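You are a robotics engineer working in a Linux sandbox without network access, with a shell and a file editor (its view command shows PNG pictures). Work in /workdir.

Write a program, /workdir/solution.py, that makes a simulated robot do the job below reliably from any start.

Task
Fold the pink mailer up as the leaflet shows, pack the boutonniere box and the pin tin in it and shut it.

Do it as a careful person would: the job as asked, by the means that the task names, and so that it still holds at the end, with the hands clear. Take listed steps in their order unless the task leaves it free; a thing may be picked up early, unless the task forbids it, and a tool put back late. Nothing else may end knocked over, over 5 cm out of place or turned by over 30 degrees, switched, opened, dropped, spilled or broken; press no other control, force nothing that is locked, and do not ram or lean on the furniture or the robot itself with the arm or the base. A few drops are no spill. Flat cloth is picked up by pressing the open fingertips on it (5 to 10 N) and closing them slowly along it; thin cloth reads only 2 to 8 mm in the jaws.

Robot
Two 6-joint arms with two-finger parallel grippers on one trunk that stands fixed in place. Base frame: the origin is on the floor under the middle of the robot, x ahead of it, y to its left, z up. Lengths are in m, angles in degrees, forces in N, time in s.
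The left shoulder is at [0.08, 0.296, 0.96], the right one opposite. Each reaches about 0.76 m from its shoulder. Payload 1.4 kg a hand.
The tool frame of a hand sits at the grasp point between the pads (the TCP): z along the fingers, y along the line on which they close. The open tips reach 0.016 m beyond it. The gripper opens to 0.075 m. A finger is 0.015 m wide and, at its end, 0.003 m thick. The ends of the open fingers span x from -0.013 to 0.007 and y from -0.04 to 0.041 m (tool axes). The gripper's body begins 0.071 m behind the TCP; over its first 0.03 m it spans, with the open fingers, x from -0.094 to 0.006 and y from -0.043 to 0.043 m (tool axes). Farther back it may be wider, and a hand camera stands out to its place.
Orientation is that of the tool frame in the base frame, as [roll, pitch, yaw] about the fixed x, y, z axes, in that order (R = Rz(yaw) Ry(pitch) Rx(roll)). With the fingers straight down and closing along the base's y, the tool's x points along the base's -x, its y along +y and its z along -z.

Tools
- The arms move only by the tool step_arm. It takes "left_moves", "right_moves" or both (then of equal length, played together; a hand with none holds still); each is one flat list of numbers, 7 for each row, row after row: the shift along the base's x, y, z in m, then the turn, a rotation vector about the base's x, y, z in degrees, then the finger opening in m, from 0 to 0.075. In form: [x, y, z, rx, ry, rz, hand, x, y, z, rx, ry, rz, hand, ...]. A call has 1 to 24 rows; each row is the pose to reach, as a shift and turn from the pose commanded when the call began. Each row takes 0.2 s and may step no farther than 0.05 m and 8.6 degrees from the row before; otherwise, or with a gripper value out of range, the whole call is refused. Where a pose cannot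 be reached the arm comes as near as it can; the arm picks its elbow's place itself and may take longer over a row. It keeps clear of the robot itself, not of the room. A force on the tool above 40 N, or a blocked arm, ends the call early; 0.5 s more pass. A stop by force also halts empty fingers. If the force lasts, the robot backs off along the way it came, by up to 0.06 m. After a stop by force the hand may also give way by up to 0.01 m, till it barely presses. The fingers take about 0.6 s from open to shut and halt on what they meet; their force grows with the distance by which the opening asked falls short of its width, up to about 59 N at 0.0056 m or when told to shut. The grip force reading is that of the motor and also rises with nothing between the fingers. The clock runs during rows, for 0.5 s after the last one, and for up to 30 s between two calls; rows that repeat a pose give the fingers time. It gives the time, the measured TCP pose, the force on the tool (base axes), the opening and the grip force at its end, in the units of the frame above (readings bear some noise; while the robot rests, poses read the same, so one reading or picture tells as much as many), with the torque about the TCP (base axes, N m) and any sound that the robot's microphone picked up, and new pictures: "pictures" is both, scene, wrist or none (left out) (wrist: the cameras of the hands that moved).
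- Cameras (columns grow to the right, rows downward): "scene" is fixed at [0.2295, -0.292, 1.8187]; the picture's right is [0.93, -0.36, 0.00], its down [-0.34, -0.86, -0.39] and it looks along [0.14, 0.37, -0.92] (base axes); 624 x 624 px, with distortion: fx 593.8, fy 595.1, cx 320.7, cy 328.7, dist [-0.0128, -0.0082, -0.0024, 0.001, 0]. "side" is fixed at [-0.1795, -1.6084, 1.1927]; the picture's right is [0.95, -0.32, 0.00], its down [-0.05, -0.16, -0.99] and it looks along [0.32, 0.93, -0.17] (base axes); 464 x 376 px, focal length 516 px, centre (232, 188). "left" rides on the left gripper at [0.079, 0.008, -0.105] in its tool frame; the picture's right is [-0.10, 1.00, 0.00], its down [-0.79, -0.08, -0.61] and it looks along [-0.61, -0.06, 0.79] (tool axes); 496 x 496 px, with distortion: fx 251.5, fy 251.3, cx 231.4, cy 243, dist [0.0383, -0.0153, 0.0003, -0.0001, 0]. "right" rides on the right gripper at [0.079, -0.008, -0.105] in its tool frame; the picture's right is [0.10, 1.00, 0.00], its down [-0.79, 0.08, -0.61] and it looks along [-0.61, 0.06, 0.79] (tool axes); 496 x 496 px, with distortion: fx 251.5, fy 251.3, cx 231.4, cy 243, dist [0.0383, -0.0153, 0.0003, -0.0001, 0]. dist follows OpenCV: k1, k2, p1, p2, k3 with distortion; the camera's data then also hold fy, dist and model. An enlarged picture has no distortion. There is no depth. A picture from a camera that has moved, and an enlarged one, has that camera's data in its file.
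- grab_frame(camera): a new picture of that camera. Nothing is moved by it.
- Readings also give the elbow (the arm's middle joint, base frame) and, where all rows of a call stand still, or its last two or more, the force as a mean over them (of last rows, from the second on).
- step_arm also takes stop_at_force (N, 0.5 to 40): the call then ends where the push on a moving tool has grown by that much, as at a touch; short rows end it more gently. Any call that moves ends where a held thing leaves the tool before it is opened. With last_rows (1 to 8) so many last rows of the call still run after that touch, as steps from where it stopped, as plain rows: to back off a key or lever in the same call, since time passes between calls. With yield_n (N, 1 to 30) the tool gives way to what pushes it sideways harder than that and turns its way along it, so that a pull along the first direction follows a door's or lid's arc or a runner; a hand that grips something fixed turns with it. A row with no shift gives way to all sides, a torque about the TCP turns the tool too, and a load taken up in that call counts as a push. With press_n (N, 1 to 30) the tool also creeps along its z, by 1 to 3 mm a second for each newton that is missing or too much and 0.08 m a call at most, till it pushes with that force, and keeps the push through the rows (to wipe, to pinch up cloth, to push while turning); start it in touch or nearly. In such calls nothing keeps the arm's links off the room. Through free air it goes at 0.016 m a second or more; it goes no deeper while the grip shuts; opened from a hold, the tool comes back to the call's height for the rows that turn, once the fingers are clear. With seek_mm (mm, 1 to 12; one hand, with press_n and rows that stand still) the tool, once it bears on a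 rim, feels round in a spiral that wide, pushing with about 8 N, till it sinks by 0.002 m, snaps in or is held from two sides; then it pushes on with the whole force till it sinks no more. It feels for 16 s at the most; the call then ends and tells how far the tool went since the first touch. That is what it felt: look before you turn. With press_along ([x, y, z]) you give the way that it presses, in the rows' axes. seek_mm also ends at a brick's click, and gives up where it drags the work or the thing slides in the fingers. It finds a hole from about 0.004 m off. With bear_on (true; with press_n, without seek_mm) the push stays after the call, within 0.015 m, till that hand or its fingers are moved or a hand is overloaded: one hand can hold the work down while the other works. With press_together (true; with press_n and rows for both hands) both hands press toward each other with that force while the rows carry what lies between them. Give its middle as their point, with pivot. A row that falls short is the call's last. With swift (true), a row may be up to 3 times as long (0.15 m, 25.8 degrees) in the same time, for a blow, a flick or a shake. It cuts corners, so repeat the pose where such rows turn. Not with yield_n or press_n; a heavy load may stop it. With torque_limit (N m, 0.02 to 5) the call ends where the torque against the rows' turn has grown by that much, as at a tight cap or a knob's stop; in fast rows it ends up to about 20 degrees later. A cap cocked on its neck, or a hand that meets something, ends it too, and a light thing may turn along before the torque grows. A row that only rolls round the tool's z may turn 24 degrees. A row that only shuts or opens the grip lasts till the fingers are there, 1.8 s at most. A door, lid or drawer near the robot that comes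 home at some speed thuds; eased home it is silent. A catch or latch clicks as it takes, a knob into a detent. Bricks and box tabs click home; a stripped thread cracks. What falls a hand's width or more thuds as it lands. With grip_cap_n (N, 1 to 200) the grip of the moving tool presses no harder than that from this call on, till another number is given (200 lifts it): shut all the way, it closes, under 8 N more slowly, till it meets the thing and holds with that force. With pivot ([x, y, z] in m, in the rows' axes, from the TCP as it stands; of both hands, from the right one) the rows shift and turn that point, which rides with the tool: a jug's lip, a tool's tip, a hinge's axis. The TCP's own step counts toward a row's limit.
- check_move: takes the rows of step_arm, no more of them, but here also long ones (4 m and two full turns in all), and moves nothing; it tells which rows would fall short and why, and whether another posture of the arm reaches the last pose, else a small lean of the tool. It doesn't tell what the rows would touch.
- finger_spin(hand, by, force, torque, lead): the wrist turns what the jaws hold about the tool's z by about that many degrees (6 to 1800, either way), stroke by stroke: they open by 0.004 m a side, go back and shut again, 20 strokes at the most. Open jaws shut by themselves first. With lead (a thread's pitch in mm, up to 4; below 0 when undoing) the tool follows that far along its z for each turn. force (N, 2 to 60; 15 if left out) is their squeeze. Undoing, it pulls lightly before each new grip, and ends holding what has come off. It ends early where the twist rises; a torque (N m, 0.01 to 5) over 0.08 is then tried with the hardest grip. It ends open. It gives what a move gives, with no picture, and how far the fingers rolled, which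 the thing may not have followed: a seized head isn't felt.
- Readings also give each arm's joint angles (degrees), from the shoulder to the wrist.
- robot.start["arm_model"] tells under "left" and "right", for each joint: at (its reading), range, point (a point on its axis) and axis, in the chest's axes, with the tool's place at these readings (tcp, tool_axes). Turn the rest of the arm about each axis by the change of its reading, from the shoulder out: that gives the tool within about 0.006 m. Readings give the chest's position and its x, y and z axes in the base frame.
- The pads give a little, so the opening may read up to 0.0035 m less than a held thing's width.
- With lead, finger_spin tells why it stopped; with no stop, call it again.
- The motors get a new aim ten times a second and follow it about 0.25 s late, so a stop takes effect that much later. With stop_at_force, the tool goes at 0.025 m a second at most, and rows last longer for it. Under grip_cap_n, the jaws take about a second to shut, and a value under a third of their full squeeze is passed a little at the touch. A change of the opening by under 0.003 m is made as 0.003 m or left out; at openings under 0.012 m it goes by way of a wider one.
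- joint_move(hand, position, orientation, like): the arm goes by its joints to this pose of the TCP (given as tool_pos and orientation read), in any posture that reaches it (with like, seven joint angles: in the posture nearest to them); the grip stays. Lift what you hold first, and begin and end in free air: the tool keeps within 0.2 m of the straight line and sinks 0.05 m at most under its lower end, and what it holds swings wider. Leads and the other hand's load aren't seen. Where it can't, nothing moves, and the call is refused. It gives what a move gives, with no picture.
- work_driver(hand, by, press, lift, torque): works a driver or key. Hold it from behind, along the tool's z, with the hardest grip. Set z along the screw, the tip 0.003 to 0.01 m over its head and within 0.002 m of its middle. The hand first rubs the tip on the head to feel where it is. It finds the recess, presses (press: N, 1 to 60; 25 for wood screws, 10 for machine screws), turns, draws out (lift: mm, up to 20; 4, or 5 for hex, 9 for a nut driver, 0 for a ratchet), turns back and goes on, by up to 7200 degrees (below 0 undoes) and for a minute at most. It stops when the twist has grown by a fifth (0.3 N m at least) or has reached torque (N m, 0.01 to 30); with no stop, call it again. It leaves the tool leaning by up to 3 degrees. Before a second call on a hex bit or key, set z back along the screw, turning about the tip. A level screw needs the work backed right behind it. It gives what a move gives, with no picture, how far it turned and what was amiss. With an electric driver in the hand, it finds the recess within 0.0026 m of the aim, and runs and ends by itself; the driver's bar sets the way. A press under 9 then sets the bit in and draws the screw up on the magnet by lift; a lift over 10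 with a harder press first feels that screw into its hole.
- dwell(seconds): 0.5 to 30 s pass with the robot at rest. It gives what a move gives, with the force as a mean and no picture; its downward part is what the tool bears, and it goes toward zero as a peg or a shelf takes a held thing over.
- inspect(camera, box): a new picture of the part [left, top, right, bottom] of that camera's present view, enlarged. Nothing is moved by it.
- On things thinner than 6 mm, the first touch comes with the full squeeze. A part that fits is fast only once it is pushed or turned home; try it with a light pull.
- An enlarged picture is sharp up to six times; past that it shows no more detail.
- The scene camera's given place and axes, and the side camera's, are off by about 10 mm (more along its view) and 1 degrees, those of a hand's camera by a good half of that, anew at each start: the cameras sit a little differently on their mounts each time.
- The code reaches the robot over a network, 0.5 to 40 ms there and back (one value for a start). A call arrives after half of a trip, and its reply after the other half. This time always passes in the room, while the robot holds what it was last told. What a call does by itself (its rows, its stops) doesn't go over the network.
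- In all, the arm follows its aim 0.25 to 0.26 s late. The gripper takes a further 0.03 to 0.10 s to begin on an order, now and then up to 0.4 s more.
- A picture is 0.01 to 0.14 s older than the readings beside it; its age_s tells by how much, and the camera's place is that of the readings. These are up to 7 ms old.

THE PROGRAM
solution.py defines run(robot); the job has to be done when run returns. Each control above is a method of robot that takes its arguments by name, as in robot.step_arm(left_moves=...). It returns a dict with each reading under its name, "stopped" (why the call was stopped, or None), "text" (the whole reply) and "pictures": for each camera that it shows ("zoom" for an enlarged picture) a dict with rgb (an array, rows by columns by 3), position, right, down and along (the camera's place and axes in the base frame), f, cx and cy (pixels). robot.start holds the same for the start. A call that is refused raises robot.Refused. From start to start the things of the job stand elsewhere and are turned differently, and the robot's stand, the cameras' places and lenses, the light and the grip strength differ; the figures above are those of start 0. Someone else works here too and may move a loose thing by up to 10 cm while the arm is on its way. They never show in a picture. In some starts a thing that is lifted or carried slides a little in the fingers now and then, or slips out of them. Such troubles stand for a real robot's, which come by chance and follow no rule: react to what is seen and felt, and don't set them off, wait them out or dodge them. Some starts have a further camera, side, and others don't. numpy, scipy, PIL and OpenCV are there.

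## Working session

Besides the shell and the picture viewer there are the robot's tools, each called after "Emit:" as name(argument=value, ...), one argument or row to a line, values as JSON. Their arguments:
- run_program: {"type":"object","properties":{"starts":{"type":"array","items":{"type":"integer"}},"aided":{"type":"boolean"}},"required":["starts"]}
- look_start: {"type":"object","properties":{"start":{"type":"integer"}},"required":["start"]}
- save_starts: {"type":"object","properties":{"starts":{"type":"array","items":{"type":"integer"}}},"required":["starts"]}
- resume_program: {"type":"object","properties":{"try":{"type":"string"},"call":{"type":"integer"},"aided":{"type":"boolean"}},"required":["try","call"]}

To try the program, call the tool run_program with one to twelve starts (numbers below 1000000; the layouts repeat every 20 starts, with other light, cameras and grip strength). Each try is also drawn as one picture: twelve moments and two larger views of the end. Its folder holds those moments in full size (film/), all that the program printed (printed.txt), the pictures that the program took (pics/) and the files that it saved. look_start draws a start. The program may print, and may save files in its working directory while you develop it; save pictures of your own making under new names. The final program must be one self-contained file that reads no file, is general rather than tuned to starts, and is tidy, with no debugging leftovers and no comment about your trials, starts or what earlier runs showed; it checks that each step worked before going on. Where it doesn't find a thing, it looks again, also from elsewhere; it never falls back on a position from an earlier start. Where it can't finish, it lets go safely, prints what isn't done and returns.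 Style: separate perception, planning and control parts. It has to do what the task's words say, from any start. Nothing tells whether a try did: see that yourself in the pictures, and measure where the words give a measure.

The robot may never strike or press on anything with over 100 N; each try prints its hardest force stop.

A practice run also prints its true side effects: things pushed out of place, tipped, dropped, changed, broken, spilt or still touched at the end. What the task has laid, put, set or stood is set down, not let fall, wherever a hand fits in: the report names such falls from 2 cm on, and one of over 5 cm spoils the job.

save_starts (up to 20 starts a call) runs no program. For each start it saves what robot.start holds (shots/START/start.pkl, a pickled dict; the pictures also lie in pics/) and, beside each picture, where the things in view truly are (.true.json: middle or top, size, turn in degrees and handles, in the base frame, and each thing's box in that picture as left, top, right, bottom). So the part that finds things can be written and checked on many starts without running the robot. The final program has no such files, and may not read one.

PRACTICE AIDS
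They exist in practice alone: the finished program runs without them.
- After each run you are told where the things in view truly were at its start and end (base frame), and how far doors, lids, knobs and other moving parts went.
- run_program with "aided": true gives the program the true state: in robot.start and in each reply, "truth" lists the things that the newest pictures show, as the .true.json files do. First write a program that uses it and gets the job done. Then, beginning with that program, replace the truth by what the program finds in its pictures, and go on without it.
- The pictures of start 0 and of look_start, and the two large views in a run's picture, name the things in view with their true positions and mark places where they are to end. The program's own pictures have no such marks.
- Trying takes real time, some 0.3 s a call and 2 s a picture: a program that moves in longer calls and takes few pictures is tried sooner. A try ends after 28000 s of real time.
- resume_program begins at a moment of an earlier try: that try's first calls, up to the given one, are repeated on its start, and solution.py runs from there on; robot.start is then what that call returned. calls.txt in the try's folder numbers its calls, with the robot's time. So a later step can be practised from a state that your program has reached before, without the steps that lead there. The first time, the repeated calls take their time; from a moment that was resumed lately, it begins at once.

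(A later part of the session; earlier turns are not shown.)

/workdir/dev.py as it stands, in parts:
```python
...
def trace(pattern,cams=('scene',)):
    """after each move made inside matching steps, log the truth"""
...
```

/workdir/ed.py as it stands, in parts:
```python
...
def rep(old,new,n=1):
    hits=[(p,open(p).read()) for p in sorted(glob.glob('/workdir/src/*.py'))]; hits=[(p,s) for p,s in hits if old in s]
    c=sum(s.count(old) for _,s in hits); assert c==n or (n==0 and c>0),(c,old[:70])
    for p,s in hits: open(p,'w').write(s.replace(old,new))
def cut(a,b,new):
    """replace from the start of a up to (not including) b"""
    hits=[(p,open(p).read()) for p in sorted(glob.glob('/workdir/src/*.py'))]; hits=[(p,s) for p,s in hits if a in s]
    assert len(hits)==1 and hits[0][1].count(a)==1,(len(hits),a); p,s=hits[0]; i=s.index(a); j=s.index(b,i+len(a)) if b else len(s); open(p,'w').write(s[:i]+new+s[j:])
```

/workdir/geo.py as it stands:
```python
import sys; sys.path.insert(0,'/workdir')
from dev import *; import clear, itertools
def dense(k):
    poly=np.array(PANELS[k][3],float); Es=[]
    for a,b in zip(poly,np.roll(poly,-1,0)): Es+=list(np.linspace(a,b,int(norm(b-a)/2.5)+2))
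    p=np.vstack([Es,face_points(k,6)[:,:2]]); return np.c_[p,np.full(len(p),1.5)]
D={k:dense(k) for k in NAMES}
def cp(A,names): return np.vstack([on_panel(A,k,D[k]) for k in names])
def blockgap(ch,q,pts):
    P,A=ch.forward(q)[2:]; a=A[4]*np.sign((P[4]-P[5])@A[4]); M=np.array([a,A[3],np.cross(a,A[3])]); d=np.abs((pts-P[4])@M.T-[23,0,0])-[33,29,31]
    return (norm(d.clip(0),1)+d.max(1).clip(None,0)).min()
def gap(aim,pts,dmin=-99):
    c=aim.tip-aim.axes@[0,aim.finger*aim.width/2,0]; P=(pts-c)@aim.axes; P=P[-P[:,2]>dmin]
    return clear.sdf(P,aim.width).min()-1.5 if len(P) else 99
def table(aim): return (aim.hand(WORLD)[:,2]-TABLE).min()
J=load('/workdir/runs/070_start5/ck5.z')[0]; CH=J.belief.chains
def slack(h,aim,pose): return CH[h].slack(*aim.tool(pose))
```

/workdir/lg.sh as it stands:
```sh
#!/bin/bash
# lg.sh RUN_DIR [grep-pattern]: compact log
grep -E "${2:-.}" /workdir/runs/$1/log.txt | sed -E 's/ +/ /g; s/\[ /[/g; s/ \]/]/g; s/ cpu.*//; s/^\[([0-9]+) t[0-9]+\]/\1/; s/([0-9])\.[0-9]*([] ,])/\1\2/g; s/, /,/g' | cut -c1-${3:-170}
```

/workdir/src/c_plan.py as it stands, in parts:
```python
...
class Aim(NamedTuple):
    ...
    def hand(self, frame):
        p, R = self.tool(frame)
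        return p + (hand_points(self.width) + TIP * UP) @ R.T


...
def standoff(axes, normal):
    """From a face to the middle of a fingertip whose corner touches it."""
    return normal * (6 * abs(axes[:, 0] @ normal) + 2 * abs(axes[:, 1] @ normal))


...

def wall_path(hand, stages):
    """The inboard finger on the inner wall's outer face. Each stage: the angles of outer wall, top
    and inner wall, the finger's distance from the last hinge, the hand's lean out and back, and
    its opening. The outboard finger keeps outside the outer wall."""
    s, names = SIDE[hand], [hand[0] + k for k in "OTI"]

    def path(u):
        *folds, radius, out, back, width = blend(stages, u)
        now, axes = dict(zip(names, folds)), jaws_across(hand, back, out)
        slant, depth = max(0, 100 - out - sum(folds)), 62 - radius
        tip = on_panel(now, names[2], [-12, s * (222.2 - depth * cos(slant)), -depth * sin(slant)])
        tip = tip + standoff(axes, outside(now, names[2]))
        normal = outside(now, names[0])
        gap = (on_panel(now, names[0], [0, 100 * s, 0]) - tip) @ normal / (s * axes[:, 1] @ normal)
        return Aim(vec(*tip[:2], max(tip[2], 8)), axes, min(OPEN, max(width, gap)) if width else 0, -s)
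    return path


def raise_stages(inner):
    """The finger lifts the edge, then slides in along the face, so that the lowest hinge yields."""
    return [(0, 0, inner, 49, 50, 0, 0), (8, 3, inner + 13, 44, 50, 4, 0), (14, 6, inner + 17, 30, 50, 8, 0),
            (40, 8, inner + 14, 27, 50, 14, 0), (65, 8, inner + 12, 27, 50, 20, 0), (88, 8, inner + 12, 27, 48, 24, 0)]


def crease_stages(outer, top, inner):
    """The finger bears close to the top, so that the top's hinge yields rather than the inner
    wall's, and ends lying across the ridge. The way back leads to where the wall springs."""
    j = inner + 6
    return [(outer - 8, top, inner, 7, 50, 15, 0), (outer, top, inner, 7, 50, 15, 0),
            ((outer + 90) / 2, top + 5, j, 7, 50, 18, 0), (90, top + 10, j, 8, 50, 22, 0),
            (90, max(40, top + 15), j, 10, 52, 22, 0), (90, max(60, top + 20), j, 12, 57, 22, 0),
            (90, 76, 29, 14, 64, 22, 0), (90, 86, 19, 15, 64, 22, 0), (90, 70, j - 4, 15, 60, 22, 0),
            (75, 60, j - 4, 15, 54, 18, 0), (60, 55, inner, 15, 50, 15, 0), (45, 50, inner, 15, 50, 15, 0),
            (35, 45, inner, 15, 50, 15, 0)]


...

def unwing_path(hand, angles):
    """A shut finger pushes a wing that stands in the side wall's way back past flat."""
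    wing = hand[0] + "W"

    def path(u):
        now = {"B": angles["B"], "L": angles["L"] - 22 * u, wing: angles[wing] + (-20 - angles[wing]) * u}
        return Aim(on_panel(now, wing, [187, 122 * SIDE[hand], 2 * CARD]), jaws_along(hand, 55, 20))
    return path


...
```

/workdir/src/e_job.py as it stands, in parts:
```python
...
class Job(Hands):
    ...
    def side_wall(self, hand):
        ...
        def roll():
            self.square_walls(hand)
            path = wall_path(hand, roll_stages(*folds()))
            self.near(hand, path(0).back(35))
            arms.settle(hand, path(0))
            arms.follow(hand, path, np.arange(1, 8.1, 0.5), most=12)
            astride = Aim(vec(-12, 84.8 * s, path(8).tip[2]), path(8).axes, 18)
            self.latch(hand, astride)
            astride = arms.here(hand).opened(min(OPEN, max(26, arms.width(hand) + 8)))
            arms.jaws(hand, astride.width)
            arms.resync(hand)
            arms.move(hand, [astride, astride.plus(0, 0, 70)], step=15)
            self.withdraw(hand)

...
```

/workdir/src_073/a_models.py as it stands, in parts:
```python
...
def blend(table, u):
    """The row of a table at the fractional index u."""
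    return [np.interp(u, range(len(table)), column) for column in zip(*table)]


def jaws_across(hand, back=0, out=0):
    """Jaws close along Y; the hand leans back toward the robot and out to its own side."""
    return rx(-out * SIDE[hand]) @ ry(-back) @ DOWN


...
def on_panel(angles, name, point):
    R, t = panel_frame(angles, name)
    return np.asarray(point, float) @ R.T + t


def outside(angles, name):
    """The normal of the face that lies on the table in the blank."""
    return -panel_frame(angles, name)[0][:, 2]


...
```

```bash
cd /workdir; ls runs/075_start20/pics | sed -n 1,400p | tail -60 | tr '\n' ' '; ls runs/075_start20/film; cat t_v.py | head -40
```

```text
723_scene.json 723_scene.png 725_scene.json 725_scene.png 727_scene.json 727_scene.png 729_scene.json 729_scene.png 731_scene.json 731_scene.png 733_scene.json 733_scene.png 735_scene.json 735_scene.png 737_scene.json 737_scene.png 739_scene.json 739_scene.png 742_scene.json 742_scene.png 744_scene.json 744_scene.png 746_scene.json 746_scene.png 747_zoom.json 747_zoom.png 748_zoom.json 748_zoom.png 749_zoom.json 749_zoom.png 750_zoom.json 750_zoom.png 777_scene.json 777_scene.png 778_right.json 778_right.png 782_zoom.json 782_zoom.png 783_zoom.json 783_zoom.png 786_zoom.json 786_zoom.png 807_scene.json 807_scene.png 808_right.json 808_right.png 812_zoom.json 812_zoom.png 813_zoom.json 813_zoom.png 816_zoom.json 816_zoom.png 840_scene.json 840_scene.png 841_right.json 841_right.png 845_zoom.json 845_zoom.png 846_zoom.json 846_zoom.png 00_0s.png
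01_271s.png
02_829s.png
03_848s.png
04_873s.png
05_888s.png
06_917s.png
07_922s.png
08_926s.png
09_928s.png
10_946s.png
11_1050s.png
import sys; sys.path.insert(0,'/workdir')
from dv import *
ims=[]
for a in sys.argv[2:]:
    r,n=a.split(':'); d,job,b,V=replay(r,int(n)); ims+=[v.rgb.astype(np.uint8) for v in V]
grid(ims,min(len(ims),int(sys.argv[1])),1300//min(len(ims),int(sys.argv[1])) if len(ims)>2 else 520)
```

```bash
cd /workdir; cat ed.py; cat t_w3.py; sed -n 1,75p src/c_plan.py; ./lg.sh 073_start20 "latch|roll" 200 | head -40
```

```text
"""usage: from ed import rep"""
import glob
def rep(old,new,n=1):
    hits=[(p,open(p).read()) for p in sorted(glob.glob('/workdir/src/*.py'))]; hits=[(p,s) for p,s in hits if old in s]
    c=sum(s.count(old) for _,s in hits); assert c==n or (n==0 and c>0),(c,old[:70])
    for p,s in hits: open(p,'w').write(s.replace(old,new))
def cut(a,b,new):
    """replace from the start of a up to (not including) b"""
    hits=[(p,open(p).read()) for p in sorted(glob.glob('/workdir/src/*.py'))]; hits=[(p,s) for p,s in hits if a in s]
    assert len(hits)==1 and hits[0][1].count(a)==1,(len(hits),a); p,s=hits[0]; i=s.index(a); j=s.index(b,i+len(a)) if b else len(s); open(p,'w').write(s[:i]+new+s[j:])
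from geo import *
import lay
for h in (RIGHT,LEFT):
    s=SIDE[h]; w=h[0]+'W'; A={'B':88.5,'F':87,w:0,'lFE':92,'rFE':92,'lBE':92,'rBE':92}
    lid=cp(A,['L','K',w,'B']); home=vec(430,-5,0)
    for nm,st in (('raise',raise_stages(20)),('crease',crease_stages(42,2,24)),('roll',roll_stages(40,48,24))):
        p=wall_path(h,st); print(h,nm,[(int(gap(p(u),lid)),int(table(p(u))),int(slack(h,p(u),home))) for u in range(len(st))])
p=wall_path(RIGHT,raise_stages(20)); print([p(u).tip.round() for u in np.arange(0,5.1,.5)])
from b_percept import *

# ======================================================================================
# Planning
# ======================================================================================

WORLD = vec(0, 0, 0)
RAISED = 12.0  # the least angle of a flap under which a finger fits
LID_PLACE = 370.0  # how far out the mailer lies while its lid is raised


class Aim(NamedTuple):
    """Where the fingertips are to be, in the frame of the mailer unless another is named.
    finger picks the pad on that side of the tool's y, or with 0 the point between the two;
    jaws is the opening to ask for where it is to fall short of the width."""
    tip: np.ndarray
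    axes: np.ndarray
    width: float = 0.0
    finger: int = 0
    force: tuple = (0, 0, 0)
    jaws: float = None

    def plus(self, *shift):
        return self._replace(tip=self.tip + shift)

    def back(self, distance):
        return self._replace(tip=self.tip - self.axes[:, 2] * distance)

    def level(self, z):
        return self._replace(tip=vec(*self.tip[:2], z))

    def pushing(self, force):
        return self._replace(force=tuple(force))

    def opened(self, width):
        return self._replace(width=width, jaws=None)

    def riding(self, panel, before, after):
        """This aim, fixed to a panel while the hinges go from some angles to others."""
        (R0, t0), (R1, t1) = panel_frame(before, panel), panel_frame(after, panel)
        return self._replace(tip=R1 @ R0.T @ (self.tip - t0) + t1, axes=R1 @ R0.T @ self.axes)

    def tool(self, frame):
        """The TCP and the tool's axes in the base frame."""
        R = rz(frame[2]) @ self.axes
        return to_world(frame, self.tip) - R @ [0, self.finger * self.width / 2, TIP], R

    def hand(self, frame):
        p, R = self.tool(frame)
        return p + (hand_points(self.width) + TIP * UP) @ R.T


def sin(a):
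    return np.sin(np.radians(a))


def cos(a):
    return np.cos(np.radians(a))


def standoff(axes, normal):
    """From a face to the middle of a fingertip whose corner touches it."""
    return normal * (6 * abs(axes[:, 0] @ normal) + 2 * abs(axes[:, 1] @ normal))


def near_finger(axes):
    """Which finger is nearer to the robot when the jaws close along X."""
    return -int(np.sign(axes[0, 1]))


def side_of(flap):
    return LEFT if flap[0] == "l" else RIGHT


# ---- Fingertip paths. Pads stick to card, so each path follows the arc of what it touches.
489 ===== 7 fold in the other ears and roll the first side wall
633 follow first_side>side_wall>roll r aim [-12 -71 20] tip [-13 -72 19] lead [-3 -5 -2] F [-1,-0,1]
636 jaws side_wall>roll>latch r 2 9 -> 11 
638 jaws side_wall>roll>latch r 2 35 -> 9 
639 jaws side_wall>roll>latch r 15 200 -> 15 
641 jaws side_wall>roll>latch r 2 9 -> 9 
648 jaws side_wall>roll>latch r 18 200 -> 18 
652 jaws side_wall>roll>latch r 2 9 -> 9 
659 jaws side_wall>roll>latch r 18 200 -> 18 
662 jaws side_wall>roll>latch r 2 9 -> 10 
669 jaws side_wall>roll>latch r 18 200 -> 17 
672 jaws side_wall>roll>latch r 2 9 -> 9 
679 jaws side_wall>roll>latch r 18 200 -> 17 
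680 jaws first_side>side_wall>roll r 26 200 -> 26 
684 look first_side>side_wall>check_roll sr [91,68] [430 -4 -2] d[-11 10 1] F=87 B=90 lFE=91 lBE=96(94) lI=18(21) lW=26 rFE=90 rBE=90 rO=52(38?!) rT=49(37?!) rI=60(67!)
687 look roll>near>approach r [83] [430 -3 -2] d[-11 10 1] F=87 B=90 lFE=91 lBE=96(94) lI=18(21?) lW=26 rFE=90 rBE=90 rO=51 rT=50(42!) rI=60(67!)
707 follow first_side>side_wall>roll r aim [-12 -71 20] tip [-12 -71 21] lead [-0 5 1] F [0,-2,-0]
710 jaws side_wall>roll>latch r 2 9 -> 9 
717 jaws side_wall>roll>latch r 18 200 -> 17 
720 jaws side_wall>roll>latch r 2 9 -> 9 
728 jaws side_wall>roll>latch r 18 200 -> 17 
732 jaws side_wall>roll>latch r 2 9 -> 9 
739 jaws side_wall>roll>latch r 18 200 -> 17 
742 jaws side_wall>roll>latch r 2 9 -> 10 
751 jaws side_wall>roll>latch r 18 200 -> 16 
752 jaws first_side>side_wall>roll r 26 200 -> 26 
756 look first_side>side_wall>check_roll sr [91,71] [428 -5 -4] d[-11 10 1] F=87 B=90 lFE=91 lBE=96(94) lI=18(21) lW=26 rFE=90 rBE=90 rO=52 rT=45(42?) rI=66(68)
759 look roll>near>approach r [80] [428 -5 -4] d[-10 10 1] F=87 B=90 lFE=91 lBE=96(94) lI=18(21?) lW=26 rFE=90 rBE=90 rO=52 rT=45(42) rI=66(68)
777 follow first_side>side_wall>roll r aim [-12 -71 20] tip [-12 -72 20] lead [-1 3 0] F [0,-0,1]
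780 jaws side_wall>roll>latch r 2 9 -> 9 
787 jaws side_wall>roll>latch r 18 200 -> 18 
790 jaws side_wall>roll>latch r 2 9 -> 10 
797 jaws side_wall>roll>latch r 18 200 -> 17 
800 jaws side_wall>roll>latch r 2 9 -> 9 
807 jaws side_wall>roll>latch r 18 200 -> 17 
810 jaws side_wall>roll>latch r 2 9 -> 10 
817 jaws side_wall>roll>latch r 18 200 -> 18 
818 jaws first_side>side_wall>roll r 26 200 -> 26 
822 look first_side>side_wall>check_roll sr [91,77] [426 -7 -5] d[-11 10 1] F=87 B=90 lFE=91 lBE=96(94) lI=18(21) lW=26 rFE=90 rBE=90 rO=52 rT=43 rI=68
```

```bash
cd /workdir; cat > e1.py <<'EOF'
from ed import *
cut('def wall_path(hand, stages):','def raise_stages','''def wall_path(hand, stages):
    """The inboard finger on the inner wall's outer face. Each stage: the angles of outer wall, top
    and inner wall, the finger's distance from the last hinge, the hand's lean out and back and,
    if the jaws are open, how far the outboard finger stays off the outer wall."""
    s, names = SIDE[hand], [hand[0] + k for k in "OTI"]

    def path(u):
        stage = blend(stages, u)
        folds, (radius, out, back, *slack) = stage[:3], stage[3:]
        now, axes = dict(zip(names, folds)), jaws_across(hand, back, out)
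        slant, depth = max(0, 100 - out - sum(folds)), 62 - radius
        tip = on_panel(now, names[2], [-12, s * (222.2 - depth * cos(slant)), -depth * sin(slant)])
        tip = tip + standoff(axes, outside(now, names[2]))
        normal = outside(now, names[0])
        gap = (on_panel(now, names[0], [0, 100 * s, 0]) - tip) @ normal / (s * axes[:, 1] @ normal)
        return Aim(vec(*tip[:2], max(tip[2], 8)), axes, min(OPEN, gap + slack[0]) if slack else 0, -s)
    return path


''')
cut('    return [(0, 0, inner, 49, 50, 0, 0)','def crease_stages','''    return [(0, 0, inner, 49, 50, 0), (8, 3, inner + 13, 44, 50, 4), (14, 6, inner + 17, 30, 50, 8),
            (40, 8, inner + 14, 27, 50, 14), (65, 8, inner + 12, 27, 50, 20), (88, 8, inner + 12, 27, 48, 24)]


''')
cut('    return [(outer - 8, top, inner, 7, 50, 15, 0)','def unwing_path','''    return [(outer - 8, top, inner, 7, 50, 15), (outer, top, inner, 7, 50, 15),
            ((outer + 90) / 2, top + 5, j, 7, 50, 18), (90, top + 10, j, 8, 50, 22),
            (90, max(40, top + 15), j, 10, 52, 22), (90, max(60, top + 20), j, 12, 57, 22),
            (90, 76, 29, 14, 64, 22), (90, 86, 19, 15, 64, 22), (90, 70, j - 4, 15, 60, 22),
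            (75, 60, j - 4, 15, 54, 18), (60, 55, inner, 15, 50, 15), (45, 50, inner, 15, 50, 15),
            (35, 45, inner, 15, 50, 15)]


def roll_stages(outer, top, inner):
    """The inboard finger curls the wall over till the outboard one is past the ridge. That one
    then draws the outer wall up and keeps it there while the inner wall goes down."""
    curl = max(2, (104 - top - inner) / 2)
    t, i = top + curl, inner + curl
    lean = np.interp(t + i, [104, 124], [105, 96])
    drawn = [(a, t + k, i + k, 43 + k, lean - a, 22 + k, 0) for k, a in enumerate(np.linspace(outer + 14, 88, 3))]
    rolled = [(90, t + (84 - t) * u, i + (80 - i) * u, 46 + 3 * u, 14 - 7 * u, 26 + 4 * u, 0) for u in (0.3, 0.6, 0.9)]
    return [(outer - 8, top, inner, 40, lean - 8 - outer, 20, 20), (outer, top, inner, 40, lean - 8 - outer, 20, 20),
            (outer + 7, t, i, 42, lean - 7 - outer, 21, 14), *drawn, *rolled,
            (90, 80, 86, 49, 7, 30, 5), (90, 76, 96, 49, 4, 30, 1)]


''')
rep('''np.arange(1, 8.1, 0.5), most=12)
            astride = Aim(vec(-12, 84.8 * s, path(8).tip[2]), path(8).axes, 18)''','''np.arange(1, 10.1, 0.5), most=12)
            astride = Aim(vec(-12, 84.8 * s, path(10).tip[2]), path(10).axes, 18)''')
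EOF
python3 e1.py; cat > t_w4.py <<'EOF'
from geo import *
for h in (RIGHT,LEFT):
  s=SIDE[h]; w=h[0]+'W'; A={'B':88.5,'F':87,w:0,'lFE':92,'rFE':92,'lBE':92,'rBE':92}
  lid=cp(A,['L','K',w,'B']); home=vec(430,-5,0)
  for f in ((40,48,30),(35,40,24),(52,45,66)):
    st=roll_stages(*f); p=wall_path(h,st); print(h,f,[(int(gap(p(u),lid)),int(table(p(u))),int(slack(h,p(u),home))) for u in range(len(st))])
    out=[]
    for u in range(len(st)):
        a=p(u); o=a.tip+s*a.axes[:,1]*a.width; O=st[u][0]
        hh=(s*o[1]-88.3)*cos(O)+o[2]*sin(O)
        out.append((int(s*a.tip[1]),int(a.tip[2]),int(a.width),int(hh)))
    if h==RIGHT: print('   y,z,width,outboard height',out)
EOF
python3 t_w4.py; grep -n "def blend" -A8 src/*.py; cat wrap.py; cat solution.py
```

```text
right (40, 48, 30) [(51, 24, 69), (47, 29, 71), (38, 21, 76), (12, 37, 87), (2, 42, 96), (2, 43, 114), (4, 34, 114), (5, 24, 112), (6, 16, 109), (6, 14, 108), (6, 15, 111)]
   y,z,width,outboard height [(134, 81, 64, 83), (122, 87, 65, 74), (95, 79, 65, 46), (85, 80, 52, 50), (61, 74, 52, 48), (40, 61, 53, 46), (39, 48, 51, 37), (47, 34, 43, 27), (59, 24, 30, 19), (65, 21, 29, 17), (71, 20, 19, 18)]
right (35, 40, 24) [(61, 21, 57), (53, 29, 59), (43, 18, 66), (37, 34, 82), (2, 41, 94), (2, 43, 114), (4, 34, 114), (5, 24, 112), (6, 16, 109), (6, 14, 108), (6, 15, 111)]
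   y,z,width,outboard height [(152, 77, 60, 93), (141, 85, 60, 85), (102, 78, 65, 46), (92, 80, 52, 50), (64, 76, 52, 48), (40, 62, 53, 46), (39, 48, 51, 37), (47, 34, 43, 27), (59, 24, 30, 19), (65, 21, 29, 17), (71, 20, 19, 18)]
right (52, 45, 66) [(10, 29, 95), (2, 30, 96), (1, 29, 94), (2, 41, 98), (1, 42, 107), (2, 41, 120), (4, 31, 113), (5, 22, 111), (6, 16, 109), (6, 14, 108), (6, 15, 111)]
   y,z,width,outboard height [(100, 74, 65, 67), (90, 75, 65, 58), (78, 72, 61, 46), (69, 71, 48, 48), (55, 64, 48, 46), (43, 54, 49, 44), (43, 43, 47, 34), (50, 32, 40, 26), (60, 23, 29, 19), (65, 21, 29, 17), (71, 20, 19, 18)]
left (40, 48, 30) [(51, 24, 71), (47, 29, 73), (38, 21, 78), (12, 37, 87), (2, 42, 98), (2, 43, 117), (4, 34, 116), (5, 24, 115), (6, 16, 112), (6, 14, 110), (6, 15, 114)]
left (35, 40, 24) [(61, 21, 58), (53, 29, 60), (43, 18, 68), (37, 34, 85), (2, 41, 95), (2, 43, 117), (4, 34, 116), (5, 24, 115), (6, 16, 112), (6, 14, 110), (6, 15, 114)]
left (52, 45, 66) [(10, 29, 96), (2, 30, 96), (1, 29, 94), (2, 41, 99), (1, 42, 109), (2, 41, 123), (4, 31, 115), (5, 22, 114), (6, 16, 112), (6, 14, 110), (6, 15, 114)]
src/a_models.py:61:def blend(table, u):
src/a_models.py-62-    """The row of a table at the fractional index u."""
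src/a_models.py-63-    return [np.interp(u, range(len(table)), column) for column in zip(*table)]
src/a_models.py-64-
src/a_models.py-65-
src/a_models.py-66-def jaws_across(hand, back=0, out=0):
src/a_models.py-67-    """Jaws close along Y; the hand leans back toward the robot and out to its own side."""
src/a_models.py-68-    return rx(-out * SIDE[hand]) @ ry(-back) @ DOWN
src/a_models.py-69-
import sys
sys.path.insert(0,'/workdir')
import dev
def run(robot):
    dev.run(robot)
import sys
sys.path.insert(0,'/workdir')
import dev
def run(robot):
    dev.PEEK='latch'
    dev.trace('stand_up|crease')
    dev.run(robot,upto=7)
```

```bash
cd /workdir; cat geo.py; cat > t_w5.py <<'EOF'
from geo import *
import importlib.util,sys
h=RIGHT; s=-1
A={'B':88.5,'F':87,'rW':0,'lFE':92,'rFE':92,'lBE':92,'rBE':92}
st=roll_stages(40,48,30)
for db in (0,4,8,12):
    st2=[(*x[:5],x[5]+db,x[6]) for x in st]; p=wall_path(h,st2)
    print(db)
    for nm in (['L','K'],['rW'],['B'],['F']):
        print('  ',nm,[int(gap(p(u),cp(A,nm))) for u in range(len(st))])
    hold=Aim(vec(-7,42,3),jaws_across(LEFT,29,10)).hand(WORLD)
    from scipy.spatial import cKDTree
    print('   hands',[int(cKDTree(hold).query(p(u).hand(WORLD))[0].min()) for u in range(len(st))])
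EOF
python3 t_w5.py
```

```text
import sys; sys.path.insert(0,'/workdir')
from dev import *; import clear, itertools
def dense(k):
    poly=np.array(PANELS[k][3],float); Es=[]
    for a,b in zip(poly,np.roll(poly,-1,0)): Es+=list(np.linspace(a,b,int(norm(b-a)/2.5)+2))
    p=np.vstack([Es,face_points(k,6)[:,:2]]); return np.c_[p,np.full(len(p),1.5)]
D={k:dense(k) for k in NAMES}
def cp(A,names): return np.vstack([on_panel(A,k,D[k]) for k in names])
def blockgap(ch,q,pts):
    P,A=ch.forward(q)[2:]; a=A[4]*np.sign((P[4]-P[5])@A[4]); M=np.array([a,A[3],np.cross(a,A[3])]); d=np.abs((pts-P[4])@M.T-[23,0,0])-[33,29,31]
    return (norm(d.clip(0),1)+d.max(1).clip(None,0)).min()
def gap(aim,pts,dmin=-99):
    c=aim.tip-aim.axes@[0,aim.finger*aim.width/2,0]; P=(pts-c)@aim.axes; P=P[-P[:,2]>dmin]
    return clear.sdf(P,aim.width).min()-1.5 if len(P) else 99
def table(aim): return (aim.hand(WORLD)[:,2]-TABLE).min()
J=load('/workdir/runs/070_start5/ck5.z')[0]; CH=J.belief.chains
def slack(h,aim,pose): return CH[h].slack(*aim.tool(pose))
0
   ['L', 'K'] [78, 70, 53, 49, 21, 2, 4, 6, 6, 6, 7]
   ['rW'] [51, 47, 38, 12, 2, 2, 4, 5, 7, 6, 6]
   ['B'] [76, 70, 53, 51, 49, 47, 46, 46, 46, 47, 47]
   ['F'] [63, 57, 43, 41, 39, 31, 25, 19, 13, 11, 10]
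   hands [147, 135, 108, 98, 75, 54, 47, 49, 55, 60, 57]
4
   ['L', 'K'] [80, 72, 55, 50, 26, 5, 8, 8, 9, 10, 10]
   ['rW'] [52, 48, 44, 20, 7, 5, 7, 8, 9, 10, 10]
   ['B'] [78, 72, 55, 53, 51, 48, 47, 47, 48, 48, 48]
   ['F'] [63, 57, 43, 41, 38, 29, 22, 15, 8, 6, 6]
   hands [147, 135, 108, 98, 75, 54, 45, 47, 54, 60, 57]
8
   ['L', 'K'] [82, 73, 57, 52, 33, 8, 11, 12, 14, 14, 14]
   ['rW'] [53, 49, 47, 45, 16, 9, 11, 12, 13, 13, 13]
   ['B'] [80, 74, 57, 55, 53, 49, 49, 49, 49, 49, 49]
   ['F'] [63, 57, 43, 40, 37, 26, 19, 12, 4, 2, 1]
   hands [147, 135, 108, 97, 75, 54, 43, 46, 54, 60, 57]
12
   ['L', 'K'] [84, 75, 58, 53, 45, 12, 15, 16, 17, 18, 18]
   ['rW'] [55, 50, 48, 49, 26, 18, 21, 17, 17, 18, 18]
   ['B'] [81, 75, 59, 57, 54, 50, 50, 50, 50, 50, 50]
   ['F'] [63, 57, 42, 39, 35, 24, 16, 8, 0, -2, -2]
   hands [147, 135, 108, 97, 74, 52, 41, 45, 54, 60, 58]
```

```bash
cd /workdir; cat > e1.py <<'EOF'
from ed import *
rep('lean - a, 22 + k, 0)','lean - a, 27 + 2 * k, 0)')
rep('14 - 7 * u, 26 + 4 * u, 0)','14 - 7 * u, 31 - u, 0)')
rep('lean - 8 - outer, 20, 20)','lean - 8 - outer, 22, 20)',2)
rep('lean - 7 - outer, 21, 14)','lean - 7 - outer, 24, 14)')
EOF
python3 e1.py; python3 t_w4.py | grep -v width; cat mk.sh; ./mk.sh 12 3 5 2>&1 | tail -5
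cat > solution.py <<'EOF'
import sys
sys.path.insert(0,'/workdir')
import dev
def run(robot):
    dev.PEEK='latch'
    dev.trace('roll')
    dev.run(robot,upto=8)
EOF
```

```text
right (40, 48, 30) [(52, 24, 71), (47, 29, 73), (43, 21, 80), (39, 37, 76), (11, 42, 84), (7, 43, 100), (7, 34, 106), (6, 24, 108), (6, 16, 108), (6, 14, 108), (6, 15, 111)]
right (35, 40, 24) [(61, 21, 58), (54, 29, 60), (46, 18, 70), (45, 34, 74), (12, 41, 81), (7, 43, 100), (7, 34, 106), (6, 24, 108), (6, 16, 108), (6, 14, 108), (6, 15, 111)]
right (52, 45, 66) [(13, 29, 91), (6, 30, 91), (3, 29, 87), (6, 41, 87), (6, 42, 95), (7, 41, 106), (7, 30, 106), (6, 22, 107), (6, 16, 108), (6, 14, 108), (6, 15, 111)]
left (40, 48, 30) [(52, 24, 73), (47, 29, 75), (43, 21, 80), (39, 37, 76), (11, 42, 85), (7, 43, 103), (7, 34, 109), (6, 24, 110), (7, 16, 111), (6, 14, 110), (6, 15, 114)]
left (35, 40, 24) [(61, 21, 60), (54, 29, 62), (46, 18, 72), (45, 34, 74), (12, 41, 83), (7, 43, 103), (7, 34, 109), (6, 24, 110), (7, 16, 111), (6, 14, 110), (6, 15, 114)]
left (52, 45, 66) [(13, 29, 91), (6, 30, 92), (3, 29, 88), (6, 41, 88), (6, 42, 97), (7, 41, 108), (7, 30, 109), (7, 22, 110), (7, 16, 111), (6, 14, 110), (6, 15, 114)]
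#!/bin/bash
s=$1; shift
echo "$@" | tr ' ' '\n' | xargs -P 2 -I{} sh -c "OMP_NUM_THREADS=1 python3 mock.py $s {} > mk/{}.txt 2>&1"
for n in "$@"; do cat mk/$n.txt | grep -v '^  t \|blockcard:([-]\?[0-2],\|^  drag\|withdraw .card:(4' | sed -E 's/ +/ /g; s/np.float64//g; s/\. / /g; s/\.\]/]/g; s/^(# [0-9]+).*/\1/' | cut -c1-160; done
 8 second_side>side_wall>roll lroom:(4, (-17, 167, 66), '')
# 5
 right [320 -9 0] [ 660 -222 0] [290.5 400 0 ] cpu7
 7 ear>act>approach lcard:(8, (-94, 125, 47), 'lFE') lblockroom:(-4, (78, 171, 20), '')
 7 first_side>ear>act lblockroom:(-4, (80, 162, 20), '')
```

```bash
cd /workdir; sed -i 's/,upto=8//' solution.py; cat solution.py; rm -rf src_076; cp -r src src_076
```

```text
import sys
sys.path.insert(0,'/workdir')
import dev
def run(robot):
    dev.PEEK='latch'
    dev.trace('roll')
    dev.run(robot)
```

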